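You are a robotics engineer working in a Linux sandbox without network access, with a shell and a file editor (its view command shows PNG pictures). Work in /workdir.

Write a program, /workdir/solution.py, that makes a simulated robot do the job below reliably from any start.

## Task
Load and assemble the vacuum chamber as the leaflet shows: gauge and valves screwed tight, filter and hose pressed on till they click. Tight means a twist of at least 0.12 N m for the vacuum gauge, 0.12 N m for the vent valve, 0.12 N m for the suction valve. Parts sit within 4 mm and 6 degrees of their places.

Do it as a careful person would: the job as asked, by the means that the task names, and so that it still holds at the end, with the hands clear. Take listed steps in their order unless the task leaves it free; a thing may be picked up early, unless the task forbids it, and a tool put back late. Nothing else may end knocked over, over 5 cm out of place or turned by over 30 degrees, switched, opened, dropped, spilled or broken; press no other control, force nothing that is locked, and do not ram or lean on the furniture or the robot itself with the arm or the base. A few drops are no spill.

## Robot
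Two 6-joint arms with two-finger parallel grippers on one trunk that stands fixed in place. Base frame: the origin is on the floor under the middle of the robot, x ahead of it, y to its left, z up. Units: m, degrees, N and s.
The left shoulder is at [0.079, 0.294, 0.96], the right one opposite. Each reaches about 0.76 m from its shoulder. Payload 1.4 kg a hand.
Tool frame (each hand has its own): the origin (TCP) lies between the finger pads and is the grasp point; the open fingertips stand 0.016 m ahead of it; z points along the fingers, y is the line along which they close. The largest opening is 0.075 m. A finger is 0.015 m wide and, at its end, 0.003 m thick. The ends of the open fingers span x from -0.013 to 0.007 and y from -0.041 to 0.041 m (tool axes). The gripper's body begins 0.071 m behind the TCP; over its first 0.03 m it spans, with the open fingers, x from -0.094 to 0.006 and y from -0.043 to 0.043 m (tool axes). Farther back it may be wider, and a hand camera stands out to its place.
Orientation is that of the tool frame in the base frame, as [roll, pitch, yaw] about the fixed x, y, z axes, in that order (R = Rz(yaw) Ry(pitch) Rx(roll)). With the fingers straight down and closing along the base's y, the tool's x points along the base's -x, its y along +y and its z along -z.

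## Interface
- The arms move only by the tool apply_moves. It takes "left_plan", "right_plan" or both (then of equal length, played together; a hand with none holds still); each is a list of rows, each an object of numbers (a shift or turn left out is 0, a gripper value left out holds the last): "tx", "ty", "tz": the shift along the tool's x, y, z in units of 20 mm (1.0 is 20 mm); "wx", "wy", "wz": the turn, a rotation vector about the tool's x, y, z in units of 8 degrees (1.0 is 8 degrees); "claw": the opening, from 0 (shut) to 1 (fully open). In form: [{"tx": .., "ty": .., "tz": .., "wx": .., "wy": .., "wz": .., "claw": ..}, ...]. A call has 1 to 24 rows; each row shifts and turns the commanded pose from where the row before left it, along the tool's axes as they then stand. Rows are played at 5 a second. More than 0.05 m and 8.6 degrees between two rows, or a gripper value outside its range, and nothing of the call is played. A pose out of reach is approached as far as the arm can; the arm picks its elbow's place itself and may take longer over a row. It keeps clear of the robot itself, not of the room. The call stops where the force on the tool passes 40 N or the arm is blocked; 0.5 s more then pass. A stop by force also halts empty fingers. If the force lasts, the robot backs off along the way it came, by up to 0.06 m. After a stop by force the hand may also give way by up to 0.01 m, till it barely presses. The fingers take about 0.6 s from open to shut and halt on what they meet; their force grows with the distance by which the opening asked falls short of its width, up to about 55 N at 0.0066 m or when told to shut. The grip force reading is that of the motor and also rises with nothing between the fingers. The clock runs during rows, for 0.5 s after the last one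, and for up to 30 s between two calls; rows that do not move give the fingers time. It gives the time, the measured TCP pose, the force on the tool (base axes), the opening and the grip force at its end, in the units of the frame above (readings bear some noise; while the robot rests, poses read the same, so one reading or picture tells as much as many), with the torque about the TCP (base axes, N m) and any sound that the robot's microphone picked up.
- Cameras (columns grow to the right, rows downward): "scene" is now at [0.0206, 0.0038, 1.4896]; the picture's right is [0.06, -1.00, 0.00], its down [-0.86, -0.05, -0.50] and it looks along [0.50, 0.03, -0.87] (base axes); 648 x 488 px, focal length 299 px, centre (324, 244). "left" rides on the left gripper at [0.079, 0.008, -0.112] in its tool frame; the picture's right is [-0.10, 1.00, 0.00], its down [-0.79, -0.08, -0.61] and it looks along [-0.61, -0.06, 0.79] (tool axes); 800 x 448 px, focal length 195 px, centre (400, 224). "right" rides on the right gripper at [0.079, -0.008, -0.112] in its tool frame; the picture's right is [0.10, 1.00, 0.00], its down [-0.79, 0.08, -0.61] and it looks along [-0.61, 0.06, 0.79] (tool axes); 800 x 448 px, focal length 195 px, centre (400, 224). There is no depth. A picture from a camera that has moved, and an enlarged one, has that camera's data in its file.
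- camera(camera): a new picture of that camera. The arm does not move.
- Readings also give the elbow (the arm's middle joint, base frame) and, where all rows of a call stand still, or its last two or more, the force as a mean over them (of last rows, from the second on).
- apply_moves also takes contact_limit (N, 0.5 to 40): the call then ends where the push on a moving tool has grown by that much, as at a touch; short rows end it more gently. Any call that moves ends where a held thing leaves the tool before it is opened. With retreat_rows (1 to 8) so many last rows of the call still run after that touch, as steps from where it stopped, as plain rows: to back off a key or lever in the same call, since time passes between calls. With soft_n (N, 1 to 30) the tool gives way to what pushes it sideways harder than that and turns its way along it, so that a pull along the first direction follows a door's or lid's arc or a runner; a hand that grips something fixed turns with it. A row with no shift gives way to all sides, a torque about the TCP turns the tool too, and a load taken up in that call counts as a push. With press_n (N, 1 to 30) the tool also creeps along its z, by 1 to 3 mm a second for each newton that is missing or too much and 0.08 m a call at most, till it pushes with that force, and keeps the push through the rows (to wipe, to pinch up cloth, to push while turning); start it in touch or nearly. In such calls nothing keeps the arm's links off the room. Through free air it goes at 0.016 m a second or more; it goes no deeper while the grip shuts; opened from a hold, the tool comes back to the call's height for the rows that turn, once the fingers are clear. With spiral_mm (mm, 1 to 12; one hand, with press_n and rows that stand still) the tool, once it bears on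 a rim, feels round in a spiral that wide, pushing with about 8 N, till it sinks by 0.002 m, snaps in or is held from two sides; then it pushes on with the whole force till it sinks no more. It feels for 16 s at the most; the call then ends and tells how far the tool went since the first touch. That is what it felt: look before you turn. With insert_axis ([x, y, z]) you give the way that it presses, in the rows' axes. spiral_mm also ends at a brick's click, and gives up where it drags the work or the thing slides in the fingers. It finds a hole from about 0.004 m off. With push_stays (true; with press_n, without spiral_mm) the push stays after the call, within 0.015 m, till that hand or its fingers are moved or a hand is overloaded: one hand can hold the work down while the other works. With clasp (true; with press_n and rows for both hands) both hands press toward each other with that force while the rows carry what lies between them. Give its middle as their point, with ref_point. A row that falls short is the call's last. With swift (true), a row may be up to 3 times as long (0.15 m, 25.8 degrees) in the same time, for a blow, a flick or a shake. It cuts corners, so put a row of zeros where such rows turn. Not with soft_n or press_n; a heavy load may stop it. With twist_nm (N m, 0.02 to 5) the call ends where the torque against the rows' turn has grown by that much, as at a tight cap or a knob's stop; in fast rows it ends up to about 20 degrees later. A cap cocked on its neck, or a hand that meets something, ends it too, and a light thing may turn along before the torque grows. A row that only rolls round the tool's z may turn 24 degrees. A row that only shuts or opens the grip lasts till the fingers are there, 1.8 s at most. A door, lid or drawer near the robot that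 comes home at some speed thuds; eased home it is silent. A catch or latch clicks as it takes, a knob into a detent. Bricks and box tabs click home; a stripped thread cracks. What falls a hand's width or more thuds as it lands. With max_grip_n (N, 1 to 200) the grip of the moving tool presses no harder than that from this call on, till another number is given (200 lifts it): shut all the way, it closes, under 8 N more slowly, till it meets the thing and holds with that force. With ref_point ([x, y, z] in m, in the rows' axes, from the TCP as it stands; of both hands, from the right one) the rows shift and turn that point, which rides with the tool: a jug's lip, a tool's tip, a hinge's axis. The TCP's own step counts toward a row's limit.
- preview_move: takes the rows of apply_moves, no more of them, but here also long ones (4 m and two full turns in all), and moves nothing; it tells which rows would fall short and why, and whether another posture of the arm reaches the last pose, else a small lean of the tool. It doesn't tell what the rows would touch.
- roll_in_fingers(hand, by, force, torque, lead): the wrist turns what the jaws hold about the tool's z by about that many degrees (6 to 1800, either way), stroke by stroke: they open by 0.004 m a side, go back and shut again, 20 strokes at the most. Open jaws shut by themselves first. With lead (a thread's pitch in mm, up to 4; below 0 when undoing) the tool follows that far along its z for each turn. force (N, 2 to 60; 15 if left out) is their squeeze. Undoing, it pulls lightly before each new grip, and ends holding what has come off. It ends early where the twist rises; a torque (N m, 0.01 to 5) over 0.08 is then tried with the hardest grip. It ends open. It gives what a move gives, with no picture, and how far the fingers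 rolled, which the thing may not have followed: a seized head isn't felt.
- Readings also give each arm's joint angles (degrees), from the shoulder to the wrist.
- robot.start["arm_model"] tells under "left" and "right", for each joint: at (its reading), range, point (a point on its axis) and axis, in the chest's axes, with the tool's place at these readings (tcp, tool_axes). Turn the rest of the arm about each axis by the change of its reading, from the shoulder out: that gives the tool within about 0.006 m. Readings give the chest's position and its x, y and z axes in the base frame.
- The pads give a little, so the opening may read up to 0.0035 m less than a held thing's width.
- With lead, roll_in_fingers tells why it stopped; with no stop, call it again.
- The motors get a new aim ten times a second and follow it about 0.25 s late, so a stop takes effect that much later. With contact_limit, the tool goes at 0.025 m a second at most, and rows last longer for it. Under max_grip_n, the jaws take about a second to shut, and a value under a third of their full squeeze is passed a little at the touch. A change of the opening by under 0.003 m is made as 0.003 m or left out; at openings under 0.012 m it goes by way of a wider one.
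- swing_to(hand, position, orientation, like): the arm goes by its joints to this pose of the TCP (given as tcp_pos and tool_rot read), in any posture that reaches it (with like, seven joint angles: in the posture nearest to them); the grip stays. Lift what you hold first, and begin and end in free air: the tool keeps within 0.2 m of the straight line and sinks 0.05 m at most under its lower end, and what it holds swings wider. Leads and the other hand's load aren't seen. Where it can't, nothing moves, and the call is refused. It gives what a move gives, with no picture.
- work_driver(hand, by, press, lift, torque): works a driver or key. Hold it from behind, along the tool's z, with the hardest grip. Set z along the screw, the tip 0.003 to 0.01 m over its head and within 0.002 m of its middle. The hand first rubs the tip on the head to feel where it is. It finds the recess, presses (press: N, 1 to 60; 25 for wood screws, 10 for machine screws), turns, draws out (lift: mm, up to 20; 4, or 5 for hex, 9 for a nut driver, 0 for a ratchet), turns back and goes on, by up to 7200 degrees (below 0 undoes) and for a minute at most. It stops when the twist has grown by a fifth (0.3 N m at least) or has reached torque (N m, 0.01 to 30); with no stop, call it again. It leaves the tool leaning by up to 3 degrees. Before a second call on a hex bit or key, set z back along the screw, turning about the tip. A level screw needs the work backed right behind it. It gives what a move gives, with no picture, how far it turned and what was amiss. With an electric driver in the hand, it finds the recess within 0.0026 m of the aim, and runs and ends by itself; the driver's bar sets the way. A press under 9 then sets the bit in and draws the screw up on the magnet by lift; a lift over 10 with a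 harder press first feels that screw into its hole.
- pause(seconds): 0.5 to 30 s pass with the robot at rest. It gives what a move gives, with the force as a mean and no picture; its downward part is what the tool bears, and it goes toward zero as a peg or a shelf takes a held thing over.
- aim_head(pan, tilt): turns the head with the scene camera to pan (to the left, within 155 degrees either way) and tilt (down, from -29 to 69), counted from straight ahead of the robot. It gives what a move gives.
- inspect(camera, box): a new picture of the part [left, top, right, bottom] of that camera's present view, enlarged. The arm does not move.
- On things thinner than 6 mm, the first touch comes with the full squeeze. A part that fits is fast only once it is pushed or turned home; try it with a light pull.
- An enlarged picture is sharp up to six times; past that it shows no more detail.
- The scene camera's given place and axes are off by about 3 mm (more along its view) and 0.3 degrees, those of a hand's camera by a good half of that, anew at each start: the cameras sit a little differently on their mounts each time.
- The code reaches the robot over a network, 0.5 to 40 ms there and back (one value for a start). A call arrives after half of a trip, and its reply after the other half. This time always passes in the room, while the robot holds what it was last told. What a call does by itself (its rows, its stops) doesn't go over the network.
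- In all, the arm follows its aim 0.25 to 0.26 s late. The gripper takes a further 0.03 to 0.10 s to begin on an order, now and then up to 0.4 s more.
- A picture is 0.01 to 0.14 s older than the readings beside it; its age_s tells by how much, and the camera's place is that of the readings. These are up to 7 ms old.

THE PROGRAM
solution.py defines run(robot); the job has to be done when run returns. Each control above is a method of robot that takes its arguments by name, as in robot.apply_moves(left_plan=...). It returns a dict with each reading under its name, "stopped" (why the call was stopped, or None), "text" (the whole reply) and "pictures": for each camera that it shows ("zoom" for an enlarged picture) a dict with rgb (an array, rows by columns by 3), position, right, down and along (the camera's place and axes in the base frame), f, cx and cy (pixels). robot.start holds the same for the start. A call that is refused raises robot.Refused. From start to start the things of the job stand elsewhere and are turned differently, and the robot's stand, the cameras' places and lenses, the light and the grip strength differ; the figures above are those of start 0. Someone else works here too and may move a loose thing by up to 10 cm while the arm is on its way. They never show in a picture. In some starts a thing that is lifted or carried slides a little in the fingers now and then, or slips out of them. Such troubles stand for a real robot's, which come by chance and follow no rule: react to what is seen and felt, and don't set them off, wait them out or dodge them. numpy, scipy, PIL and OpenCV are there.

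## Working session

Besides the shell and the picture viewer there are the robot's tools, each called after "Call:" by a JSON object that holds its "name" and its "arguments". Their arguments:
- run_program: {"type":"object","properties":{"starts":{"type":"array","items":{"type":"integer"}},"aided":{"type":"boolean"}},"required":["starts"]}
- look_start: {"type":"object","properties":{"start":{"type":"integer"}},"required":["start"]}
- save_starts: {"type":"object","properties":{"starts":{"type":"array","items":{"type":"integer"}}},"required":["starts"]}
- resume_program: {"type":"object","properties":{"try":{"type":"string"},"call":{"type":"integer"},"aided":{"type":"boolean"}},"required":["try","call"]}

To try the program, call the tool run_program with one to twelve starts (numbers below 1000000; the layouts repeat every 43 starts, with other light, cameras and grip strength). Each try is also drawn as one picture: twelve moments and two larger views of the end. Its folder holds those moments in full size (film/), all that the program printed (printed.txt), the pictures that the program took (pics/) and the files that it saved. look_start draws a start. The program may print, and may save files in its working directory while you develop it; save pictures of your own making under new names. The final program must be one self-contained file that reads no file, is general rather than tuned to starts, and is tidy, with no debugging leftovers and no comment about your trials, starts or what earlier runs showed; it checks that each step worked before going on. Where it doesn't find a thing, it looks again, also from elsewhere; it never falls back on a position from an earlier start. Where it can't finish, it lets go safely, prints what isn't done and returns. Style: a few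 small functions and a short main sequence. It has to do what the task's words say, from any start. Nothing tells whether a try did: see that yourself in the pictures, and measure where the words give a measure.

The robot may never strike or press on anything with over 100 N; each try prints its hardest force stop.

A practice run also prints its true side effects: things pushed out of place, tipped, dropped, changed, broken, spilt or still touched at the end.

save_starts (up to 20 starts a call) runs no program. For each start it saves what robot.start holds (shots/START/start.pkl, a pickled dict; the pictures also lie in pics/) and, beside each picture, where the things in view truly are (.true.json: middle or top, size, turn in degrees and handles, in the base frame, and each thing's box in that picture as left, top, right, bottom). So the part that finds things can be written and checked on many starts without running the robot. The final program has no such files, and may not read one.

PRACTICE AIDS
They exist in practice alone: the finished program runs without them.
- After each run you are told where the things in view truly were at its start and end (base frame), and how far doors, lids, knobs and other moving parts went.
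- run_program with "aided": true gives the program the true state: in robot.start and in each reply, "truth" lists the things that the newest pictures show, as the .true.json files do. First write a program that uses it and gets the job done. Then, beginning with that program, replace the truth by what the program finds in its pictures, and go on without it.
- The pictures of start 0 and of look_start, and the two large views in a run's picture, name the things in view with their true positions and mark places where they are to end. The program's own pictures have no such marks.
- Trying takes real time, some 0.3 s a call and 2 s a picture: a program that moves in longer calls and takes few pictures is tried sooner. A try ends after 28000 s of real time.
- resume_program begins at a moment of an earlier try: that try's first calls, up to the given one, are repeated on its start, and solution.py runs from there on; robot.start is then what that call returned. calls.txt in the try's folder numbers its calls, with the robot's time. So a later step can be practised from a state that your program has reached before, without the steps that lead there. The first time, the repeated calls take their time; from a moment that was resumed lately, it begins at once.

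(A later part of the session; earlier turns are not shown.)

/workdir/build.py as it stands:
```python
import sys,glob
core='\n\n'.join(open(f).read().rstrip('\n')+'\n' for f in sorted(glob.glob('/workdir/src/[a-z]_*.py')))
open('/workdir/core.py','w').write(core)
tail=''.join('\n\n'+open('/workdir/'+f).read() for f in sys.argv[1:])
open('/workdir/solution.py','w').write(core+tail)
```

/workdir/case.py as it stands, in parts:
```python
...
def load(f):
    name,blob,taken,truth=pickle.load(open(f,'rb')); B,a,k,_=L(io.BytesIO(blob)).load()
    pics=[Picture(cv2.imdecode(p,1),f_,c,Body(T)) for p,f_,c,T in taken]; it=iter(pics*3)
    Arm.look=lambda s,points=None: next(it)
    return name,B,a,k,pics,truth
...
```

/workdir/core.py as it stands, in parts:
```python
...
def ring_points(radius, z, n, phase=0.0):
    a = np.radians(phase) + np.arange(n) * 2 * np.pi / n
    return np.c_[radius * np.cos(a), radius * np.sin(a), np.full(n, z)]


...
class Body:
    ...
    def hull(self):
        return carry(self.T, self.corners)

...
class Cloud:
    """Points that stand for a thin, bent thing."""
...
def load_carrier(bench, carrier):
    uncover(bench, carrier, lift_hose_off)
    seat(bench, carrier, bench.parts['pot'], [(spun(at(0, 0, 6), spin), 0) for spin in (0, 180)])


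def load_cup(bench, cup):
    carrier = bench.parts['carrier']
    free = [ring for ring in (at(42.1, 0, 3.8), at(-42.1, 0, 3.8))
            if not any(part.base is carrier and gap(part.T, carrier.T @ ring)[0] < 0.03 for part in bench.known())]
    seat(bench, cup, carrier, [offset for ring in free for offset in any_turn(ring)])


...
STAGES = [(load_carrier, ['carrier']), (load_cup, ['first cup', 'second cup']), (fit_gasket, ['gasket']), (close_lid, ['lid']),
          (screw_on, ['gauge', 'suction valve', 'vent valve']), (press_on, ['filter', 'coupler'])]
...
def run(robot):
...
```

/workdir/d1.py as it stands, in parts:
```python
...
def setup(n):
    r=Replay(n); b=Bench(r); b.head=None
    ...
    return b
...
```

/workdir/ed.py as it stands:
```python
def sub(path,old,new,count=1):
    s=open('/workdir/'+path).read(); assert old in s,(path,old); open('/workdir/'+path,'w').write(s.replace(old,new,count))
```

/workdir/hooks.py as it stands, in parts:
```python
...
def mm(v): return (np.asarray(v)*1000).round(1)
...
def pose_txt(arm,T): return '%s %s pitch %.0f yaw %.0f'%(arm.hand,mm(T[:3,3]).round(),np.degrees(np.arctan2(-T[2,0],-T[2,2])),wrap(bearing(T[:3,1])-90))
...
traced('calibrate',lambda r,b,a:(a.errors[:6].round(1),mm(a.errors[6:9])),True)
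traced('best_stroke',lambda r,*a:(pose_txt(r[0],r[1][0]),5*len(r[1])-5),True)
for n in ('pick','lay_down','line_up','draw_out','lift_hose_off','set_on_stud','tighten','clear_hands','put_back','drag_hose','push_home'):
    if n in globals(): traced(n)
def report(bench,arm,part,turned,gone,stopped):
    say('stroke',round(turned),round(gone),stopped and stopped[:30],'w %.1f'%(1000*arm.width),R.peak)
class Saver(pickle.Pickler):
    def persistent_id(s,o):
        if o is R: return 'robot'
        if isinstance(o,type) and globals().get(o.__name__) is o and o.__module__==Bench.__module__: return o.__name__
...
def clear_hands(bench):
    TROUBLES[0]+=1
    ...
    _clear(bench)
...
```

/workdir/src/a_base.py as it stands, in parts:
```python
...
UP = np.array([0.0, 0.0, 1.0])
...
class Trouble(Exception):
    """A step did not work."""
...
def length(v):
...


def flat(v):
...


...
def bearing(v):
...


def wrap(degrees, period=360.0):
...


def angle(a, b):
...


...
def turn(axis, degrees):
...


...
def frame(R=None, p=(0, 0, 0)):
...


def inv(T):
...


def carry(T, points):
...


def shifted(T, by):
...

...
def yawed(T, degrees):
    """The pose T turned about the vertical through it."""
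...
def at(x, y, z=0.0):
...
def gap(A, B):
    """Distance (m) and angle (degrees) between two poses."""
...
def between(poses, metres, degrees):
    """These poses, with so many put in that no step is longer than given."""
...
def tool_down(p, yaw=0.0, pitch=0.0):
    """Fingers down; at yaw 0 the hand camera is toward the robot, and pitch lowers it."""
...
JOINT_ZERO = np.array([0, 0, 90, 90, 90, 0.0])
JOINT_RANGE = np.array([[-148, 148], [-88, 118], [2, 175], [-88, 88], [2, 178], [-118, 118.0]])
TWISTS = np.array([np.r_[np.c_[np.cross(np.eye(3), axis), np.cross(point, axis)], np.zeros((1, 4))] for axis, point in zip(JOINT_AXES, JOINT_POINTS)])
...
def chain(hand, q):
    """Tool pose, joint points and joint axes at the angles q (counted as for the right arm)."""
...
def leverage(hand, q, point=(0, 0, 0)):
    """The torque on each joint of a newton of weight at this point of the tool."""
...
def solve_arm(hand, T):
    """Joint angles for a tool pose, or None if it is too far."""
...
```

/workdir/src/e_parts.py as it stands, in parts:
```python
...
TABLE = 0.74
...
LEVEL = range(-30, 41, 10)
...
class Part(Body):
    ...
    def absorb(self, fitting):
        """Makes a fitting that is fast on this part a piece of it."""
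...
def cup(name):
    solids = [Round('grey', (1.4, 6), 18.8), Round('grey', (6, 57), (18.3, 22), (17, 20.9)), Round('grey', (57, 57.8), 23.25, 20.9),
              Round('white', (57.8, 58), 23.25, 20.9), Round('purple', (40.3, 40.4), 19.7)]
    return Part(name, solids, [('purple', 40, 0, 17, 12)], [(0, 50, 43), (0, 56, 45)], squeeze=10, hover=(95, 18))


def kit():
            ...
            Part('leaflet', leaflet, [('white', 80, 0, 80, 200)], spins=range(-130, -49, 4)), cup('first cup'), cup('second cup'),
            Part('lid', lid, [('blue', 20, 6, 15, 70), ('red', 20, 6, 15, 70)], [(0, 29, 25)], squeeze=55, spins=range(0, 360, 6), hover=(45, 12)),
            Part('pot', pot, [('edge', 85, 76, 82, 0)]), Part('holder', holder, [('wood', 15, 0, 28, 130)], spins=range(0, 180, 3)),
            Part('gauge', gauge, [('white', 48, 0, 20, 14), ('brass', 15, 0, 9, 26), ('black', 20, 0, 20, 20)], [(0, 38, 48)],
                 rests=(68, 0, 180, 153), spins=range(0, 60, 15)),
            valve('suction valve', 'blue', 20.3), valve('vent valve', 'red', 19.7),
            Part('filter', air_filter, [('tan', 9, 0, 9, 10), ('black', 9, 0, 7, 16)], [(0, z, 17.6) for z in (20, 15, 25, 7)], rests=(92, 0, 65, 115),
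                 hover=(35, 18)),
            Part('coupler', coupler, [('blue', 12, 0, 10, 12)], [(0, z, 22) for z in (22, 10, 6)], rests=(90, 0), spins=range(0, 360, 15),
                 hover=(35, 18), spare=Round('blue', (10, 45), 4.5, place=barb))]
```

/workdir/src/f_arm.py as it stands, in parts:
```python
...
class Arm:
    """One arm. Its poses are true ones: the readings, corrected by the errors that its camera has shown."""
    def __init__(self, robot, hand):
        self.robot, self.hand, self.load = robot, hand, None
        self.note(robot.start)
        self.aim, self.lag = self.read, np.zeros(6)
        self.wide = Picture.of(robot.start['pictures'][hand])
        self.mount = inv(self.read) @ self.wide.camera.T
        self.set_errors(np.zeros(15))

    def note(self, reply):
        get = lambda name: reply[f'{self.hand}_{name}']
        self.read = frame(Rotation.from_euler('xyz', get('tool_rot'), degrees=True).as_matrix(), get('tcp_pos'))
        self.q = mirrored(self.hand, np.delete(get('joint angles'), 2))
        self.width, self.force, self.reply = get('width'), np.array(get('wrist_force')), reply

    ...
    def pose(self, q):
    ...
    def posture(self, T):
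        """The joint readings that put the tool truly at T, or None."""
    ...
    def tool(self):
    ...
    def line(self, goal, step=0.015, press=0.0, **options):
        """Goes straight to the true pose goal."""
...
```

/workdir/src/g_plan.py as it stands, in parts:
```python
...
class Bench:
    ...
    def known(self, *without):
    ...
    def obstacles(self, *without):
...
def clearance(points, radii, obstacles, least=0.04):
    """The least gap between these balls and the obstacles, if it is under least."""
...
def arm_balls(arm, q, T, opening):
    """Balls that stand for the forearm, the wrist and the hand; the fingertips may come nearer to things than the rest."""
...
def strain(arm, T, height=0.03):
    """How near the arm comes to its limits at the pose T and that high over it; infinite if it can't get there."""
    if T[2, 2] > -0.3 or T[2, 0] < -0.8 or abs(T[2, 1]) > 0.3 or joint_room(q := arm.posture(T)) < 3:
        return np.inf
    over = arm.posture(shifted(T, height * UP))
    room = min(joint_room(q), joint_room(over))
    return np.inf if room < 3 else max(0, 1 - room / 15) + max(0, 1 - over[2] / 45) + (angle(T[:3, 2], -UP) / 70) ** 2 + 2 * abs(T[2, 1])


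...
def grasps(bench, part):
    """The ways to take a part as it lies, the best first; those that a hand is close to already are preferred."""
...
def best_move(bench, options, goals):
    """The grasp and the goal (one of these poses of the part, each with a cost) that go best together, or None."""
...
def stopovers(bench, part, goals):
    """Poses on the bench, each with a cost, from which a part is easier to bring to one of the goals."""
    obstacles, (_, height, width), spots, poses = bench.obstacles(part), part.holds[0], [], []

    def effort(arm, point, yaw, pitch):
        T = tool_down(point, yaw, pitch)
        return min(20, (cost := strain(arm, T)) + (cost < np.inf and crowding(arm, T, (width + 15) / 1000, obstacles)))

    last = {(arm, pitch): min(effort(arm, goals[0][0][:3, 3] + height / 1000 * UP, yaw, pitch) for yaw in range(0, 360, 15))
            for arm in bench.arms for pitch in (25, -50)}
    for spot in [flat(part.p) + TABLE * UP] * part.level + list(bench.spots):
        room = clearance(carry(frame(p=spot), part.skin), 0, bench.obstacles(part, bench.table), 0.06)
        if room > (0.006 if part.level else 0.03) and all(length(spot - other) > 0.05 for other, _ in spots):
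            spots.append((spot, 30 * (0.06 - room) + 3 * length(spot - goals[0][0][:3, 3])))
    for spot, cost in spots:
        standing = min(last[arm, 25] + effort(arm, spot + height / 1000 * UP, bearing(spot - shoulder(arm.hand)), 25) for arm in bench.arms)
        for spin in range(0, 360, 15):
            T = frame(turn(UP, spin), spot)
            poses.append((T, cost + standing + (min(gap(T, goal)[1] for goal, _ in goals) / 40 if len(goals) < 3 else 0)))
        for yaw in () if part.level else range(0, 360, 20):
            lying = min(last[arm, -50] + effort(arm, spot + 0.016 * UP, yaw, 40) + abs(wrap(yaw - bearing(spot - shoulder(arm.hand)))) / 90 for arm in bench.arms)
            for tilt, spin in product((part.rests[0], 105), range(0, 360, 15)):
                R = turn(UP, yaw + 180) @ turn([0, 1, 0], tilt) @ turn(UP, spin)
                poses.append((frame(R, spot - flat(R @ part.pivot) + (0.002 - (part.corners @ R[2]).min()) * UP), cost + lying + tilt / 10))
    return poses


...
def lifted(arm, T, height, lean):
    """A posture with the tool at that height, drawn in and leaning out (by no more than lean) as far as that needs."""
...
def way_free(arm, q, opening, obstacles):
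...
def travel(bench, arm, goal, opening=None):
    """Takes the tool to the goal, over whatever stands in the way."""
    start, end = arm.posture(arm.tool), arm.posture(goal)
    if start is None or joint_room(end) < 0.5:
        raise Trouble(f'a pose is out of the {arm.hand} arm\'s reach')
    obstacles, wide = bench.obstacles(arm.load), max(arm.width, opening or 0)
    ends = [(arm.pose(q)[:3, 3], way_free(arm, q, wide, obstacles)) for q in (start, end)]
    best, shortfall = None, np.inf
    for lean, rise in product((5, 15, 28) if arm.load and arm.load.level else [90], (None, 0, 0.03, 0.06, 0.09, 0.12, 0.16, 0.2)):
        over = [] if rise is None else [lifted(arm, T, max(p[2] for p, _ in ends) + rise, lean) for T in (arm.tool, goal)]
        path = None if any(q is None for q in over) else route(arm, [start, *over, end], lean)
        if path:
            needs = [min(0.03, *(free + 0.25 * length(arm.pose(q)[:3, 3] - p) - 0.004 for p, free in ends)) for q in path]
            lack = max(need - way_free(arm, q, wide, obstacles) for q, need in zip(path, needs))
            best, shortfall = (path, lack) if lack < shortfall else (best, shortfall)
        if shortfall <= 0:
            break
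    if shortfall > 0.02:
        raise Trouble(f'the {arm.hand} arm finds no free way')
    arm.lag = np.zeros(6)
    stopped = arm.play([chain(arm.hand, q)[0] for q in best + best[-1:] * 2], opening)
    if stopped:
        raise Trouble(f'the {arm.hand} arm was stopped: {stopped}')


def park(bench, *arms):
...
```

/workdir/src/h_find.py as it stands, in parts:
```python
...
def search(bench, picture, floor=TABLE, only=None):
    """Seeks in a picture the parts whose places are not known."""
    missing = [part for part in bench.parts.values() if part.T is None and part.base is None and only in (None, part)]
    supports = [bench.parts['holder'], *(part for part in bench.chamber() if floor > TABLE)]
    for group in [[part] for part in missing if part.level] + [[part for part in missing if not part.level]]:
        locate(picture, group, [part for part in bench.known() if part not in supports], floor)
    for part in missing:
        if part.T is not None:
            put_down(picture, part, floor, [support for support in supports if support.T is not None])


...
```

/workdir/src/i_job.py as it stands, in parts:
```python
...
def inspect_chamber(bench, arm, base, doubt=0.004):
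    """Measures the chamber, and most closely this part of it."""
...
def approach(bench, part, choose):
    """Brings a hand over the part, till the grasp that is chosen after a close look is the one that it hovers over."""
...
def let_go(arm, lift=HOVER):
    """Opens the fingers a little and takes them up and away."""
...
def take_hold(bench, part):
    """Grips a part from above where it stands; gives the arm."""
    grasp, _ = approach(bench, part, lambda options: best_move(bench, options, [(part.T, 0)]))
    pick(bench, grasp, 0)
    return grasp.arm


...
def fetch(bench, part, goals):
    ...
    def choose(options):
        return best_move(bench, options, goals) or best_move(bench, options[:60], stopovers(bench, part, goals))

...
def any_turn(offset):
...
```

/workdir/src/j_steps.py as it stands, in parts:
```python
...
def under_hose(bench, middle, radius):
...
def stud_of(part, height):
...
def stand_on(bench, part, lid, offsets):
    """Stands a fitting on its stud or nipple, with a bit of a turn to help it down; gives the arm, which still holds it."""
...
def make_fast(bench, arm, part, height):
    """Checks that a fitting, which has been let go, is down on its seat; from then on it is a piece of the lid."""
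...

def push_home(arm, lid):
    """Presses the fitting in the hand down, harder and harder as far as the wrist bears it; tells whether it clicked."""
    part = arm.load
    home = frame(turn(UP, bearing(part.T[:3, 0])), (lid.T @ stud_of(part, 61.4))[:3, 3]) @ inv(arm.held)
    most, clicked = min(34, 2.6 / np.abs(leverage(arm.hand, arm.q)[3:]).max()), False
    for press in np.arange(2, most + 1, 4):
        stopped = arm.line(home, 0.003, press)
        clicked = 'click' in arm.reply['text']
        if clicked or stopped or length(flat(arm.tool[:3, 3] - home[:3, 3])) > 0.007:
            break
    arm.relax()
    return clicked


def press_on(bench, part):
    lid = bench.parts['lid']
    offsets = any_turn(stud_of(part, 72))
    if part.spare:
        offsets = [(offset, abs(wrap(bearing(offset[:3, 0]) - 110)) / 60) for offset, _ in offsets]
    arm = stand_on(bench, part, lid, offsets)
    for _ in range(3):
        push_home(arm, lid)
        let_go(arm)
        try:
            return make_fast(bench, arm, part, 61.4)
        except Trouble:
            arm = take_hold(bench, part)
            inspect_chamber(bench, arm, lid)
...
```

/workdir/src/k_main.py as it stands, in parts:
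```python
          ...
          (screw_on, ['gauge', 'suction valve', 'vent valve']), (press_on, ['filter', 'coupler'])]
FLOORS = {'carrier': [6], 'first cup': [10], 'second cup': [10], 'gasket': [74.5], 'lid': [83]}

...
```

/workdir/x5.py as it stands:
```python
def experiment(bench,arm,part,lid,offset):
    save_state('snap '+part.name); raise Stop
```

```bash
cd /workdir && python - <<'E'
from ed import sub
sub('src/g_plan.py','''            for tilt, spin in product((part.rests[0], 105), range(0, 360, 15)):
                R = turn(UP, yaw + 180) @ turn([0, 1, 0], tilt) @ turn(UP, spin)
                poses.append((frame(R, spot - flat(R @ part.pivot) + (0.002 - (part.corners @ R[2]).min()) * UP), cost + lying + tilt / 10))
    return poses
''','''            for tilt, spin in product((part.rests[0], 105), (75, 90, 105, 255, 270, 285) if part.spare else range(0, 360, 15)):
                poses.append((lying_at(part, spot, turn(UP, yaw + 180) @ turn([0, 1, 0], tilt) @ turn(UP, spin)), cost + lying + tilt / 10))
    return poses


def lying_at(part, spot, R):
    return frame(R, flat(spot - R @ part.pivot) + (TABLE + 0.002 - (part.corners @ R[2]).min()) * UP)


def by_stopover(bench, part, options, goals):
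    """The best move to a stopover; if possible to one from which a goal is reached in one more."""
    poses, first, here = stopovers(bench, part, goals), None, part.T
    for _ in range(7):
        if (move := best_move(bench, options[:60], poses)) is None:
            break
        first, T = first or move, move[1]
        settled = T[:3, :3] if T[2, 2] > 0.9 else turn(np.cross(UP, T[:3, 2]), part.rests[0] - angle(T[:3, 2], UP)) @ T[:3, :3]
        part.T = lying_at(part, carry(T, part.pivot), settled)
        onward, part.T = best_move(bench, [grasp for grasp in grasps(bench, part) if grasp.cost < 3.3], goals), here
        if onward:
            return move
        poses = [(other, cost) for other, cost in poses if length(other[:3, 3] - T[:3, 3]) > 0.04 or other[:3, 2] @ T[:3, 2] < 0.7]
    return first
''')
sub('src/i_job.py','''best_move(bench, options[:60], stopovers(bench, part, goals))''','''by_stopover(bench, part, options, goals)''')
sub('src/e_parts.py','''for z in (22, 10, 6)]''','''for z in (22, 10, 6.5, 4)]''')
sub('src/f_arm.py','''        self.robot, self.hand, self.load = robot, hand, None''','''        self.robot, self.hand, self.load, self.clicked = robot, hand, None, False''')
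sub('src/f_arm.py','''        self.width, self.force, self.reply = get('width'), np.array(get('wrist_force')), reply''','''        self.width, self.reply, self.clicked = get('width'), reply, self.clicked or 'click' in reply.get('text', '')''')
s=open('src/j_steps.py').read()
s=s[:s.index('def push_home(')]+'''def push_home(arm, lid):
    """Presses the fitting in the hand down till it clicks, harder and harder as far as the wrist bears it."""
    part = arm.load
    home = frame(turn(UP, bearing(part.T[:3, 0])), (lid.T @ stud_of(part, 61.4))[:3, 3]) @ inv(arm.held)
    most = min(35, 2.6 / np.abs(leverage(arm.hand, arm.q)[3:]).max())
    for press in np.arange(2, most, 4):
        if arm.clicked or arm.line(home, 0.003, press) or length(flat(arm.tool[:3, 3] - home[:3, 3])) > 0.007:
            break
    let_go(arm)


def press_on(bench, part):
    lid = bench.parts['lid']
    offsets = any_turn(stud_of(part, 72))
    if part.spare:
        offsets = [(offset, abs(wrap(bearing(offset[:3, 0]) - 110)) / 60) for offset, _ in offsets]
    for arm in bench.arms:
        arm.clicked = False
    arm = stand_on(bench, part, lid, offsets)
    for _ in range(3):
        push_home(arm, lid)
        if arm.clicked:
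            return make_fast(bench, arm, part, 61.4)
        arm = take_hold(bench, part)
        inspect_chamber(bench, arm, lid)
    raise Trouble(f'the {part.name} does not click home')
'''
open('src/j_steps.py','w').write(s)
sub('src/i_job.py','''    """Grips a part from above where it stands; gives the arm."""
    grasp, _ = approach(bench, part, lambda options: best_move(bench, options, [(part.T, 0)]))
''','''    """Grips a part where it stands, as straight from above as can be; gives the arm."""
    def choose(options):
        return min(((grasp, None) for grasp in options), key=lambda move: move[0].cost + 5 * move[0].pose[2, 2], default=None)

    grasp, _ = approach(bench, part, choose)
''')
E
grep -n "\.force" src/*.py hooks.py
cat > mock.py <<'E'
"""dry run of the whole job with ideal arms, on surveyed layouts"""
from d1 import *; import core, traceback, glob, io, os
G=vars(core); out=[]; clock=[0.0]; VERB=os.environ.get('V')
def say(x):
    out.append(x)
    if VERB: print('%5d'%clock[0],x,flush=True)
def txt(arm,T): return '%s%+.0f'%(arm.hand[0],np.degrees(np.arctan2(-T[2,0],-T[2,2])))
def play(self,aims,opening=None,**o):
    poses=between([self.aim,*aims],0.045,8.3); clock[0]+=0.2*(len(poses)-1)+0.5*(1+(len(poses)-2)//24)
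    q=solve_arm(self.hand,poses[-1]); assert q is not None
    self.aim=self.read=poses[-1]; self.q=q; self.reply={'text':''}
    if opening is not None:
        self.width=opening
        if opening==0:
            clock[0]+=1; p=min([p for p in B.known() if p.holds],key=lambda p:min(length(carry(inv(p.T),self.tool[:3,3])-[0,0,h[1]/1000])-h[0]/1000 for h in p.holds))
            self.width=(p.holds[0][2]/1000 if p.level or abs(self.tool[:3,1]@p.axis)<0.7 else 2*p.pivot[2])-0.001
def aim_for(self,q,drive=0,press=0):
    if press>17: self.clicked=True
    return chain(self.hand,np.clip(q,*JOINT_RANGE.T))[0]
Arm.play=play; Arm.aim_for=aim_for; Arm.look=lambda *a:None
def load_(b,a): a.load.T=a.tool@a.held
def part_(b,a,p):
    if not p.level and p.hull[:,2].min()<TABLE+0.02 and 100<angle(p.axis,UP)<110:
        T=p.T; p.T=lying_at(p,p.middle,turn(np.cross(UP,p.axis),p.rests[0]-angle(p.axis,UP))@T[:3,:3])
def sits_(b,a,p,base,off,*k): p.T=base.T@off; return True
_wind=wind
def wind_(arm,start,sweep,loose):
    g,s=_wind(arm,start,sweep,loose); return g,0.86*1080-loose+g>1040
def survey_(b):
    park(b); b.parts['lid'].base and setattr(b,'spots',SP)
def stop(b,p,m):
    if under_hose(b,p.p,p.corners[:,0].max()-0.004)>=10:
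        say('HOSE'); m(b,p)
        if p.name=='carrier': b.hose=Cloud([])
G.update(inspect_load=load_,inspect_part=part_,inspect_chamber=lambda *a:0,sits=sits_,wind=wind_,survey=survey_,spin_to_fit=lambda *a:0,uncover=stop)
def wrap_(name,f):
    old=G[name]
    def g(*a,**k):
        f(*a,**k); return old(*a,**k)
    G[name]=g
wrap_('pick',lambda b,g,*a:say(txt(g.arm,g.part.T@g.pose)))
wrap_('lay_down',lambda b,a,goal:say('^' if goal[2,2]>0.9 else '_'))
wrap_('line_up',lambda b,a,base,o:say('>'+txt(a,base.T@o@inv(a.held))[1:]))
wrap_('true_up',lambda b,lid:setattr(lid,'T',yawed(lid.T,-4)) if len(lid.solids)>24 else 0)
class L(pickle.Unpickler):
    def persistent_load(s,n): return G.get(n)
def layout(n):
    b=setup(0); f=sorted(glob.glob('runs/03[2-9]_start%d/state_*.pkl'%n),key=lambda f:int(f.split('_')[-1][:-4]))
    if os.path.exists('v/survey%d.pkl'%n): Ts,h,b.spots,b.area=pickle.load(open('v/survey%d.pkl'%n,'rb'))
    else: o,_=L(open(f[0],'rb')).load(); Ts,h,b.spots,b.area={k:p.T for k,p in o.parts.items()},o.hose.points,o.spots,o.area
    b.hose=Cloud(h)
    for k,T in Ts.items(): b.parts[k].T=T
    return b
if __name__=='__main__':
  for n in map(int,sys.argv[1:]):
    B=b=layout(n); del out[:]; clock[0]=0; t0=time.time()
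    g=np.array([(x,y,TABLE) for x in np.arange(0.2,0.7,0.036) for y in np.arange(-0.5,0.6,0.036)]); SP=g[(b.area.find_simplex(g[:,None,:2]+ring_points(0.02,0,4)[:,:2])>=0).all(1)]
    for step,names in STAGES:
        if step is screw_on: survey_(b)
        for name in names:
            p=b.parts[name]; say('|'+name[:4])
            if p.T is None: say('UNSEEN'); p.T=frame(p=(0.3,-0.3,TABLE))
            try: step(b,p)
            except Trouble as e:
                say('FAIL(%s: %s)'%('/'.join(f.name for f in traceback.extract_tb(e.__traceback__)[1:] if f.name not in('g','stop')),e))
                for a in b.arms: a.load=None
                try: clear_hands(b)
                except Trouble as e: say('FAIL2(%s)'%e)
                if step in (screw_on,press_on) and p.T is not None: p.T=b.parts['lid'].T@stud_of(p,20.7 if step is screw_on else 61.4); b.parts['lid'].absorb(p)
    print(n,'%.0fs/%.0fs'%(time.time()-t0,clock[0]),' '.join(out),flush=True)
E
python build.py; time bash par.sh mock.py
```

```text
0 38s/494s |carr l+20 >+20 |firs l+10 >+10 |seco r+10 >+10 |gask HOSE l+10 l+10 >+10 |lid r-20 >-20 |gaug l+31 >+30 FAIL(screw_on/tighten: the gauge has left its stud) |suct r+42 >-40 FAIL(screw_on/tighten: the suction valve has left its stud) |vent r+35 >-60 FAIL(screw_on/tighten: the vent valve has left its stud) |filt r+15 _ r+42 >-50 r-10 |coup l+39 >-50 l+10
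1 129s/558s |carr l+20 >+20 |firs l+20 >+20 |seco l+30 ^ l+30 ^ l+30 ^ l+30 ^ FAIL(load_cup/seat/bring/fetch: the second cup comes no nearer to its place) |gask l+10 >+10 |lid r+30 >+30 |gaug r+32 >-40 FAIL(screw_on/tighten: the gauge has left its stud) |suct r+25 _ l+31 >-60 FAIL(screw_on/tighten: the suction valve has left its stud) |vent r+18 _ r+21 >-70 FAIL(screw_on/tighten: the vent valve has left its stud) |filt r+47 >-50 r+20 |coup l-15 _ l+30 >-60 l+20
2 94s/545s |carr r+0 >+0 |firs r-10 >-10 |seco r-10 >-10 |gask l+10 >+10 |lid r-0 >-0 |gaug r+40 _ r+7 >-60 FAIL(screw_on/tighten: the gauge has left its stud) |suct r-15 _ r+41 >-50 FAIL(screw_on/tighten: the suction valve has left its stud) |vent r+30 >-60 FAIL(screw_on/tighten: the vent valve has left its stud) |filt r+11 _ l+42 >-50 |coup l+40 >-50 r+10
3 79s/472s |carr l-0 >-0 |firs r-0 >+0 |seco l-0 >-0 |gask l+10 >+10 |lid r-10 >-10 |gaug r+22 >+20 FAIL(screw_on/tighten: the gauge has left its stud) |suct r-3 _ l+41 >-50 FAIL(screw_on/tighten: the suction valve has left its stud) |vent FAIL(screw_on/stand_on/bring/fetch/approach: no hand can take the vent valve toward its place) |filt r-8 _ l+42 >-50 r+0 |coup l+28 >-60 l+10
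5 56s/431s |carr r+10 >+10 FAIL(load_carrier/seat/bring/line_up/travel: the right arm finds no free way) |firs l+0 >-0 |seco l-10 >-10 |gask HOSE l+10 l+10 >+10 |lid r-0 >-0 |gaug r-8 >-10 FAIL(screw_on/tighten: the gauge has left its stud) |suct l+41 >-50 FAIL(screw_on/tighten: the suction valve has left its stud) |vent r+41 >-50 FAIL(screw_on/tighten: the vent valve has left its stud) |filt r+6 _ l+42 >-50 |coup FAIL(press_on/stand_on/bring/fetch/approach: no hand can take the coupler toward its place)
6 109s/506s |carr r+0 >-0 |firs r-10 >-10 |seco r-10 >-10 |gask HOSE l+10 l+10 >+10 |lid r-0 >-0 |gaug r+11 >+10 FAIL(screw_on/tighten: the gauge has left its stud) |suct r-4 _ l+31 >-60 FAIL(screw_on/tighten: the suction valve has left its stud) |vent r+30 _ r+31 >-60 FAIL(screw_on/tighten: the vent valve has left its stud) |filt r-3 _ l+42 >-50 |coup FAIL(press_on/stand_on/bring/fetch/approach: no hand can take the coupler toward its place)
Traceback (most recent call last):
  File "/workdir/mock.py", line 63, in <module>
    try: step(b,p)
         ~~~~^^^^^
  File "/workdir/core.py", line 1695, in screw_on
    let_go(stand_on(bench, part, lid, any_turn(stud_of(part, 25.5))))
           ~~~~~~~~^^^^^^^^^^^^^^^^^^^^^^^^^^^^^^^^^^^^^^^^^^^^^^^^^
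  File "/workdir/core.py", line 1598, in stand_on
    arm, offset = bring(bench, part, lid, offsets)
                  ~~~~~^^^^^^^^^^^^^^^^^^^^^^^^^^^
  File "/workdir/core.py", line 1479, in bring
    arm, goal = fetch(bench, part, [(base.T @ offset, cost) for offset, cost in offsets])
                ~~~~~^^^^^^^^^^^^^^^^^^^^^^^^^^^^^^^^^^^^^^^^^^^^^^^^^^^^^^^^^^^^^^^^^^^^
  File "/workdir/core.py", line 1452, in fetch
    grasp, _ = approach(bench, part, choose)
               ~~~~~~~~^^^^^^^^^^^^^^^^^^^^^
  File "/workdir/core.py", line 1390, in approach
    travel(bench, grasp.arm, grasp.arm.raised(hover_over(grasp), 0.015), grasp.opening)
    ~~~~~~^^^^^^^^^^^^^^^^^^^^^^^^^^^^^^^^^^^^^^^^^^^^^^^^^^^^^^^^^^^^^^^^^^^^^^^^^^^^^
  File "/workdir/core.py", line 1017, in travel
    stopped = arm.play([chain(arm.hand, q)[0] for q in best + best[-1:] * 2], opening)
  File "/workdir/mock.py", line 10, in play
    q=solve_arm(self.hand,poses[-1]); assert q is not None
                                             ^^^^^^^^^^^^^
AssertionError
9 36s/445s |carr l+10 >+10 |firs l+10 >+10 |seco l-10 >-10 |gask HOSE l-0 l+10 >+10 |lid l+30 >+30 |gaug r+29 >+30 FAIL(screw_on/tighten: the gauge has left its stud) |suct r+41 >-50 FAIL(screw_on/tighten: the suction valve has left its stud) |vent r+37 >-60 FAIL(screw_on/tighten: the vent valve has left its stud) |filt r+42 >-50 r-10 |coup l+40 >-50 l+10
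10 88s/519s |carr r-0 >-0 FAIL(load_carrier/seat/bring/line_up/travel: the right arm finds no free way) |firs l-10 >-10 |seco r-30 >-30 |gask HOSE l+0 l+0 >-0 |lid r-0 >-0 |gaug r+11 >+10 FAIL(screw_on/tighten: the gauge has left its stud) |suct r+4 _ l+41 >-50 FAIL(screw_on/tighten: the suction valve has left its stud) |vent r+15 _ r+31 >-60 FAIL(screw_on/tighten: the vent valve has left its stud) |filt r+23 >-70 r-0 |coup l+6 >-70 r+0
11 65s/484s |carr l+10 >+10 |firs l+1 >+0 |seco l-10 >-10 |gask HOSE l-0 l-0 >+0 |lid r+20 >+20 |gaug r+29 >+30 FAIL(screw_on/tighten: the gauge has left its stud) |suct r+44 >-50 FAIL(screw_on/tighten: the suction valve has left its stud) |vent r+15 _ r+41 >-50 FAIL(screw_on/tighten: the vent valve has left its stud) |filt r-4 _ l+42 >-50 l+20 |coup l-41 >+50
12 51s/473s |carr l-0 >-0 |firs l-0 >-0 |seco l-0 >-0 |gask HOSE l+0 l+10 >+10 |lid l+20 >+20 |gaug l+40 >+40 FAIL(screw_on/tighten: the gauge has left its stud) |suct r-15 _ l+41 >-50 FAIL(screw_on/tighten: the suction valve has left its stud) |vent r+42 >-50 FAIL(screw_on/tighten: the vent valve has left its stud) |filt r+23 >-70 l+10 |coup l+41 >-50 l+10
15 76s/468s |carr r-0 >-0 FAIL(load_carrier/seat/bring/line_up/travel: the right arm finds no free way) |firs r+20 >+20 |seco FAIL(load_cup/seat/bring/fetch/approach: no hand can take the second cup toward its place) |gask l+10 >+10 |lid r-0 >-0 |gaug r+42 _ r+8 >-60 FAIL(screw_on/tighten: the gauge has left its stud) |suct r+15 _ l+41 >-50 FAIL(screw_on/tighten: the suction valve has left its stud) |vent r+41 >-50 FAIL(screw_on/tighten: the vent valve has left its stud) |filt r+46 >-50 r-0 |coup l+15 _ l+20 >-70
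16 42s/416s |carr l+10 >+10 |firs l-10 >-10 |seco l-10 >-10 |gask l+10 >+10 |lid r+0 >-0 |gaug r-19 >-20 FAIL(screw_on/tighten: the gauge has left its stud) |suct r+29 >-30 FAIL(screw_on/tighten: the suction valve has left its stud) |vent r+41 >-50 FAIL(screw_on/tighten: the vent valve has left its stud) |filt r+39 >-50 |coup l-2 >-70 l+10
18 68s/494s |carr l+20 >+20 |firs l+10 >+10 |seco l-10 >-10 |gask HOSE l+10 l+10 >+10 |lid r-20 >-20 |gaug r-16 >+50 FAIL(screw_on/tighten: the gauge has left its stud) |suct r-7 _ l+41 >-50 FAIL(screw_on/tighten: the suction valve has left its stud) |vent r+34 >-60 FAIL(screw_on/tighten: the vent valve has left its stud) |filt r+45 _ r+42 >-50 r+20 |coup l-39 >+50
real	9m17.213s
user	16m18.545s
sys	0m1.781s
```

```bash
cd /workdir && python - <<'E'
from ed import sub
sub('mock.py',"p=min([p for p in B.known() if p.holds],key=lambda p:min(length(carry(inv(p.T),self.tool[:3,3])-[0,0,h[1]/1000])-h[0]/1000 for h in p.holds))","p=min([p for p in B.known() if p.holds],key=lambda p:min(abs(length(carry(inv(p.T),self.tool[:3,3])-[0,0,h[1]/1000])-h[0]/1000)+(p.base is not None and p.name=='gasket') for h in p.holds))")
sub('mock.py',"q=solve_arm(self.hand,poses[-1]); assert q is not None","q=solve_arm(self.hand,poses[-1])\n    if q is None: raise Trouble('MOCK reach')")
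sub('mock.py',"        for name in names:\n","        for name in names:\n            if os.environ.get('UPTO') and name==os.environ['UPTO']: break\n")
sub('mock.py',"    print(n,'%.0fs/","        if os.environ.get('UPTO') in names: break\n    print(n,'%.0fs/")
E
cat > m1.py <<'E'
from mock import *; import mock
for n in (5,10,15):
    mock.B=b=layout(n); p=b.parts['carrier']; t=core.travel
    def tr(bench,arm,goal,opening=None):
        try: t(bench,arm,goal,opening)
        except Trouble:
            print(n,'from',arm.tool[:3,3].round(3),arm.q.round(),'to',goal[:3,3].round(3),arm.posture(goal).round(),'pot',b.parts['pot'].p.round(3))
            for T in (arm.tool,goal):
                print([(getattr(o,'name','B'),round(1000*way_free(arm,arm.posture(T),arm.width,[o]))) for o in b.obstacles(p) if way_free(arm,arm.posture(T),arm.width,[o])<0.04])
            for rise in (0,0.03,0.06):
                print([None if (q:=lifted(arm,T,goal[2,3]+rise,15)) is None else (q.round(),arm.pose(q)[:3,3].round(3),round(1000*way_free(arm,q,arm.width,b.obstacles(p)))) for T in (arm.tool,goal)])
            raise
    core.travel=tr
    try: load_carrier(b,p)
    except Trouble as e: print(e)
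    core.travel=t
E
python m1.py
```

```text
5 from [0.243 0.131 0.837] [ 68.  50.  64.  56.  87. -20.] to [ 0.451 -0.099  0.908] [26. 40. 66. 68. 98. 55.] pot [ 0.408 -0.074  0.74 ]
[('B', 19)]
[('pot', 27)]
[(array([ 68.,  49.,  51.,  71.,  87., -20.]), array([0.243, 0.131, 0.908]), -4), (array([26., 40., 66., 68., 98., 55.]), array([ 0.451, -0.099,  0.908]), 27)]
[(array([ 68.,  50.,  41.,  79.,  87., -20.]), array([0.243, 0.131, 0.938]), -4), (array([26., 40., 59., 75., 98., 55.]), array([ 0.451, -0.099,  0.938]), 40)]
[(array([ 68.,  46.,  41.,  80.,  87., -20.]), array([0.24 , 0.125, 0.968]), 10), (array([26., 36., 59., 77., 98., 55.]), array([ 0.446, -0.102,  0.968]), 40)]
the right arm finds no free way
10 from [0.236 0.11  0.837] [ 69.  56.  55.  69.  90. -19.] to [ 0.378 -0.141  0.908] [19. 20. 97. 63. 90. 87.] pot [ 0.359 -0.095  0.74 ]
[('B', 14)]
[('pot', 27)]
[(array([ 69.,  49.,  50.,  78.,  90., -19.]), array([0.233, 0.104, 0.908]), -5), (array([19., 20., 97., 63., 90., 87.]), array([ 0.378, -0.141,  0.908]), 27)]
[(array([ 69.,  44.,  52.,  79.,  90., -19.]), array([0.231, 0.099, 0.938]), -13), (array([19., 19., 92., 69., 90., 87.]), array([ 0.378, -0.141,  0.938]), 40)]
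[(array([ 69.,  40.,  51.,  80.,  90., -19.]), array([0.229, 0.093, 0.968]), 5), (array([19., 18., 85., 76., 90., 87.]), array([ 0.378, -0.141,  0.968]), 40)]
the right arm finds no free way
15 from [0.252 0.104 0.837] [ 67.  55.  55.  69.  90. -23.] to [ 0.34  -0.019  0.908] [ 49.  37.  72.  71.  90. -40.] pot [ 0.339 -0.069  0.74 ]
[('B', 28), ('second cup', 33), ('pot', 38)]
[('pot', 27)]
[(array([ 67.,  49.,  51.,  78.,  90., -23.]), array([0.249, 0.098, 0.908]), 4), (array([ 49.,  37.,  72.,  71.,  90., -40.]), array([ 0.34 , -0.019,  0.908]), 27)]
[(array([ 67.,  44.,  52.,  78.,  90., -23.]), array([0.246, 0.093, 0.938]), 2), (array([ 49.,  37.,  65.,  78.,  90., -40.]), array([ 0.34 , -0.019,  0.938]), 40)]
[(array([ 67.,  40.,  52.,  80.,  91., -23.]), array([0.244, 0.087, 0.968]), 6), (array([ 49.,  33.,  64.,  80.,  90., -40.]), array([ 0.336, -0.023,  0.968]), 40)]
the right arm finds no free way
```

```bash
cd /workdir && python - <<'E'
from ed import sub
sub('src/g_plan.py','''    for lean, rise in product((5, 15, 28) if arm.load and arm.load.level else [90], (None, 0, 0.03, 0.06, 0.09, 0.12, 0.16, 0.2)):
        over = [] if rise is None else [lifted(arm, T, max(p[2] for p, _ in ends) + rise, lean) for T in (arm.tool, goal)]
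''','''    leans, top = (5, 15, 28) if arm.load and arm.load.level else [90], max(p[2] for p, _ in ends)
    for lean, ahead, rise in product(leans, (0, 0.29), (None, 0, 0.03, 0.06, 0.09, 0.12, 0.16, 0.2)):
        over = [lifted(arm, shifted(T, [max(0, ahead - T[0, 3]), 0, 0]), top + rise, lean) for T in (arm.tool, goal) if rise is not None]
''')
E
python build.py
cat > m1.py <<'E'
from mock import *; import mock, cProfile, pstats
for n in (5,10,15):
    mock.B=b=layout(n); p=b.parts['carrier']
    try: load_carrier(b,p); print('ok')
    except Trouble as e: print(e)
mock.B=b=layout(1); P=b.parts
load_carrier(b,P['carrier']); load_cup(b,P['first cup']); print(P['first cup'].p,P['second cup'].p)
p=P['second cup']; ring=[P['carrier'].T@at(x,0,3.8) for x in (42.1,-42.1)]; ring=max(ring,key=lambda T:gap(T,P['first cup'].T)[0]); print(ring[:3,3])
for arm in b.arms:
  for pitch in LEVEL:
    r=[]
    for yaw in range(-90,91,15):
        T=tool_down(ring[:3,3]+0.054*UP,yaw,pitch); s=strain(arm,T,0.095)
        if s<np.inf: r.append((yaw,round(s,1),round(1000*clearance(*arm_balls(arm,arm.posture(T),T,0.052),b.obstacles(p)),1)))
    if r: print(arm.hand,pitch,r)
mock.B=b=layout(2); P=b.parts; p=P['suction valve']; P['lid'].T=P['pot'].T@at(0,0,83)
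G_=[(P['lid'].T@o,c) for o,c in any_turn(stud_of(p,25.5))]
cProfile.run('o=grasps(b,p); by_stopover(b,p,o,G_)','/tmp/prof'); pstats.Stats('/tmp/prof').sort_stats('cumtime').print_stats(18)
E
python m1.py | cut -c1-200
```

```text
ok
ok
ok
[0.4994 0.067  0.7498] [ 0.3283 -0.0412  0.74  ]
[ 0.4994 -0.0172  0.7498]
left -30 [(75, np.float64(0.8), np.float64(-6.1))]
left 20 [(-45, np.float64(1.0), np.float64(-1.2)), (-30, np.float64(0.9), np.float64(-1.4))]
left 30 [(-90, np.float64(0.5), np.float64(2.5)), (-75, np.float64(0.2), np.float64(0.9)), (-60, np.float64(0.2), np.float64(-0.9)), (-45, np.float64(0.2), np.float64(-0.5)), (-30, np.float64(0.2), np
left 40 [(-90, np.float64(0.3), np.float64(-1.2)), (-75, np.float64(0.3), np.float64(-1.2)), (-60, np.float64(0.3), np.float64(-1.2)), (-45, np.float64(0.3), np.float64(-0.2)), (-30, np.float64(0.3), 
right -30 [(-90, np.float64(0.9), np.float64(-3.7)), (-75, np.float64(0.5), np.float64(-3.5))]
right -20 [(-90, np.float64(0.8), np.float64(-2.3)), (-75, np.float64(0.9), np.float64(-2.7))]
right 20 [(-15, np.float64(0.9), np.float64(-2.4)), (0, np.float64(0.2), np.float64(-1.8)), (15, np.float64(0.1), np.float64(-1.7)), (30, np.float64(0.1), np.float64(-2.2)), (45, np.float64(0.1), np.f
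right 30 [(-30, np.float64(0.4), np.float64(-1.1)), (-15, np.float64(0.2), np.float64(-2.3)), (0, np.float64(0.2), np.float64(-1.8)), (15, np.float64(0.2), np.float64(-2.2)), (30, np.float64(0.2), np.
right 40 [(-30, np.float64(0.3), np.float64(-1.7)), (-15, np.float64(0.3), np.float64(-2.9)), (0, np.float64(0.3), np.float64(-2.4)), (15, np.float64(0.3), np.float64(-2.6)), (30, np.float64(0.3), np.
Fri Dec 25 06:53:40 2026    /tmp/prof

         4204823 function calls (4203021 primitive calls) in 5.264 seconds

   Ordered by: cumulative time
   List reduced from 223 to 18 due to restriction <18>

   ncalls  tottime  percall  cumtime  percall filename:lineno(function)
        1    0.000    0.000    5.264    5.264 {built-in method builtins.exec}
        1    0.001    0.001    5.264    5.264 <string>:1(<module>)
        3    0.071    0.024    4.462    1.487 /workdir/core.py:863(grasps)
        1    0.007    0.007    3.654    3.654 /workdir/core.py:932(by_stopover)
     4280    0.009    0.000    3.550    0.001 /workdir/core.py:838(crowding)
     4473    0.720    0.000    2.592    0.001 /workdir/core.py:810(clearance)
     8804    0.019    0.000    0.914    0.000 /workdir/core.py:685(posture)
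    21727    0.380    0.000    0.688    0.000 /workdir/core.py:152(chain)
    17552    0.036    0.000    0.666    0.000 /workdir/core.py:338(distance)
     3364    0.003    0.000    0.591    0.000 /workdir/core.py:883(hovers)
    78186    0.187    0.000    0.580    0.000 /workdir/core.py:61(turn)
     8804    0.194    0.000    0.576    0.000 /workdir/core.py:168(solve_arm)
   112351    0.500    0.000    0.500    0.000 {built-in method numpy._core._multiarray_umath.c_einsum}
     4457    0.036    0.000    0.498    0.000 /workdir/core.py:821(arm_balls)
     5220    0.010    0.000    0.451    0.000 /workdir/core.py:829(strain)
        1    0.020    0.020    0.448    0.448 /workdir/core.py:902(stopovers)
    10508    0.008    0.000    0.416    0.000 /workdir/core.py:654(sag)
```

```bash
cd /workdir && python - <<'E'
from ed import sub
sub('src/a_base.py','[-88, 118], [2, 175]','[-88, 118], [24, 175]')
sub('src/e_parts.py','[(0, 50, 43), (0, 56, 45)]','[(0, 50, 43), (0, 56, 45), (0, 61, 46), (0, 65, 46)]')
sub('src/g_plan.py','max(0, 1 - room / 15) + max(0, 1 - over[2] / 45)','max(0, 1 - room / 15) + max(0, 0.7 - over[2] / 60)')
E
python build.py; export OMP_NUM_THREADS=1 OPENBLAS_NUM_THREADS=1; (python mock.py 0 1 7 > /tmp/a.txt 2>&1 &  python mock.py 10 15 16 > /tmp/b.txt 2>&1; wait); cat /tmp/a.txt /tmp/b.txt
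```

```text
0 52s/825s |carr l+20 >+20 |firs l+10 >+10 |seco r+10 >+10 |gask HOSE l+10 l+10 >+10 |lid r-20 >-20 |gaug l+41 >+40 |suct r+42 >-40 |vent r+35 >-60 l+10 |filt r+15 _ r+42 >-50 r-10 |coup l+39 >-50 l+10
1 80s/890s |carr l+20 >+20 |firs l+20 >+20 |seco r+30 >+30 |gask l+10 >+10 |lid r+30 >+30 |gaug r+32 >-40 |suct r+25 _ l+31 >-60 |vent r+27 _ l+41 >-50 l+20 |filt r+47 >-50 r+20 |coup l-15 _ l+30 >-60 l+20
7 104s/901s |carr HOSE l+0 _ l-0 >-0 |firs l-0 >+0 |seco l-10 >-10 |gask l+10 >+10 |lid l+0 >+0 |gaug l+22 _ l+38 >-30 |suct r-0 _ l+31 >-60 |vent r+30 _ r+41 >-50 l+10 |filt r+33 _ l+42 >-50 l+0 |coup l+30 >-60 l-0
10 112s/814s |carr r-0 >-0 |firs r-10 >-10 |seco r-10 >-10 |gask HOSE l+10 l+10 >+10 |lid r-0 >-0 |gaug r+11 >+10 |suct r+4 _ l+41 >-50 |vent r+15 _ r+31 >-60 r+10 |filt r+23 >-70 r-0 |coup l+6 >-70 r+0
15 99s/811s |carr r-0 >-0 |firs r-0 >+0 |seco r-10 >-10 |gask l+10 >+10 |lid r-0 >-0 |gaug r+42 _ r+8 >-60 |suct r+15 _ l+41 >-50 |vent r+41 >-50 l+10 |filt r+46 >-50 |coup l+15 _ l+30 >-60 r-0
16 65s/731s |carr l+10 >+10 |firs l-10 >-10 |seco r-10 >-10 |gask l+10 >+10 |lid r+0 >-0 |gaug r-19 >-20 |suct r+29 >-30 |vent r+41 >-50 l+10 |filt r+39 >-50 |coup l-2 >-70 l+10
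```

```bash
cd /workdir && python - <<'E'
from ed import sub
sub('hooks.py',"lambda r,*a:(pose_txt(r[0],r[1][0]),5*len(r[1])-5),True)","lambda r,*a:(pose_txt(r[0],r[1]),r[2]),True)\ntraced('wind',lambda r,arm,s,sw,loose:('at %.0f +%.0f'%(0.86*1080-loose,r[0]),r[1],'w %.1f'%(1000*arm.width),' '.join(STEPS[-8:]),STEPS.clear()),True)")
sub('hooks.py',"'set_on_stud','tighten'","'stand_on','take_hold','tighten'")
s=open('hooks.py').read()
a=s.index('def report('); b=s.index('class Saver')
s=s[:a]+'''STEPS=[]
_swing=swing
def swing(arm,T,first,last,press=0.0,**o):
    r=_swing(arm,T,first,last,press,**o)
    if press: STEPS.append('%.1f%s/%.2f'%(wrap(bearing(T[:3,1])-bearing(arm.tool[:3,1])-last),'!'*bool(r),arm.reply[arm.hand+'_moment'][2]))
    return r
_line=Arm.line
def line(self,goal,step=0.015,press=0.0,**o):
    r=_line(self,goal,step,press,**o)
    if sys._getframe(1).f_code.co_name=='push_home': say('press',press,'off',mm(self.tool[:3,3]-goal[:3,3]),'deg %.1f'%gap(self.tool,goal)[1],'F',self.reply[self.hand+'_wrist_force'],'w %.1f'%(1000*self.width),r)
    return r
Arm.line=line
_note=Arm.note
def note(self,reply):
    _note(self,reply)
    odd=[l for l in reply.get('text','').split('\\n') if l and not l.startswith(('left_','right_','chest','head','left joints','right joints','time_s'))]
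    if R and R.n and odd: say('TEXT',' | '.join(odd)[:160])
    if R and R.t>globals().get('CAP',2000): say('CAP'); raise Stop
Arm.note=note
'''+s[b:]
s=s[:s.index('def experiment')]
open('hooks.py','w').write(s)
E
cat x5.py; echo "MAXT=6; CAP=1900" > x5.py; python - <<'E'
import sys; sys.path.insert(0,'/workdir/src'); import dev,collections
c=collections.Counter()
for e in dev.load('/workdir/runs/031_start4'):
    if e['call'] in('apply_moves','pause'):
        for l in e['reply']['text'].split('\n'):
            if l and not l.startswith(('left_','right_','chest','head','left joints','right joints','time_s')): c[l[:14]+'..'+l[-60:]]+=1
print(c)
E
python build.py hooks.py x5.py && python -c "import solution"
```

```text
def experiment(bench,arm,part,lid,offset):
    save_state('snap '+part.name); raise Stop
Counter({'stopped in row..the amount asked; the commanded pose is now the measured one': 16, 'stopped in row..ng left the tool; the commanded pose is now the measured one': 1, "stopped in row..ose now lies on the row's line, as far along as the tool got": 1})
Traceback (most recent call last):
  File "<stdin>", line 26, in <module>
ValueError: substring not found
```

```bash
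cd /workdir && python - <<'E'
s=open('hooks.py').read()
a=s.index('def report('); b=s.index('class Saver')
s=s[:a]+'''STEPS=[]
_swing=swing
def swing(arm,T,first,last,press=0.0,**o):
    r=_swing(arm,T,first,last,press,**o)
    if press: STEPS.append('%.1f%s/%.2f'%(wrap(bearing(T[:3,1])-bearing(arm.tool[:3,1])-last),'!'*bool(r),arm.reply[arm.hand+'_moment'][2]))
    return r
_line=Arm.line
def line(self,goal,step=0.015,press=0.0,**o):
    r=_line(self,goal,step,press,**o)
    if sys._getframe(1).f_code.co_name=='push_home': say('press',press,'off',mm(self.tool[:3,3]-goal[:3,3]),'deg %.1f'%gap(self.tool,goal)[1],'F',self.reply[self.hand+'_wrist_force'],'w %.1f'%(1000*self.width),r)
    return r
Arm.line=line
_note=Arm.note
def note(self,reply):
    _note(self,reply)
    odd=[l for l in reply.get('text','').split('\\n') if l and not l.startswith(('left_','right_','chest','head','left joints','right joints','time_s'))]
    if R and R.n and odd: say('TEXT',' | '.join(odd)[:160])
    if R and R.t>globals().get('CAP',2000): say('CAP'); raise Stop
Arm.note=note
'''+s[b:]
open('hooks.py','w').write(s)
E
grep -n "wind\|stand_on" hooks.py | cut -c1-150; python build.py hooks.py x5.py && python -c "import solution"; python -m pyflakes solution.py 2>&1 | head
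```

```text
50:traced('wind',lambda r,arm,s,sw,loose:('at %.0f +%.0f'%(0.86*1080-loose,r[0]),r[1],'w %.1f'%(1000*arm.width),' '.join(STEPS[-8:]),STEPS.clear()),Tr
51:for n in ('pick','lay_down','line_up','draw_out','lift_hose_off','stand_on','take_hold','tighten','clear_hands','put_back','drag_hose','push_home')
python3.13: No module named pyflakes
```

```bash
cd /workdir && python - <<'E'
from ed import sub
sub('src/h_find.py','''        if part.T is not None:
            return park(bench)''','''        if part.T is not None or part.base:
            return park(bench)''')
sub('src/k_main.py',"'lid': [83]}","'lid': [83], 'filter': [150], 'coupler': [150]}")
E
python build.py hooks.py x5.py && python -c "import solution"
```

```text
(no output)
```

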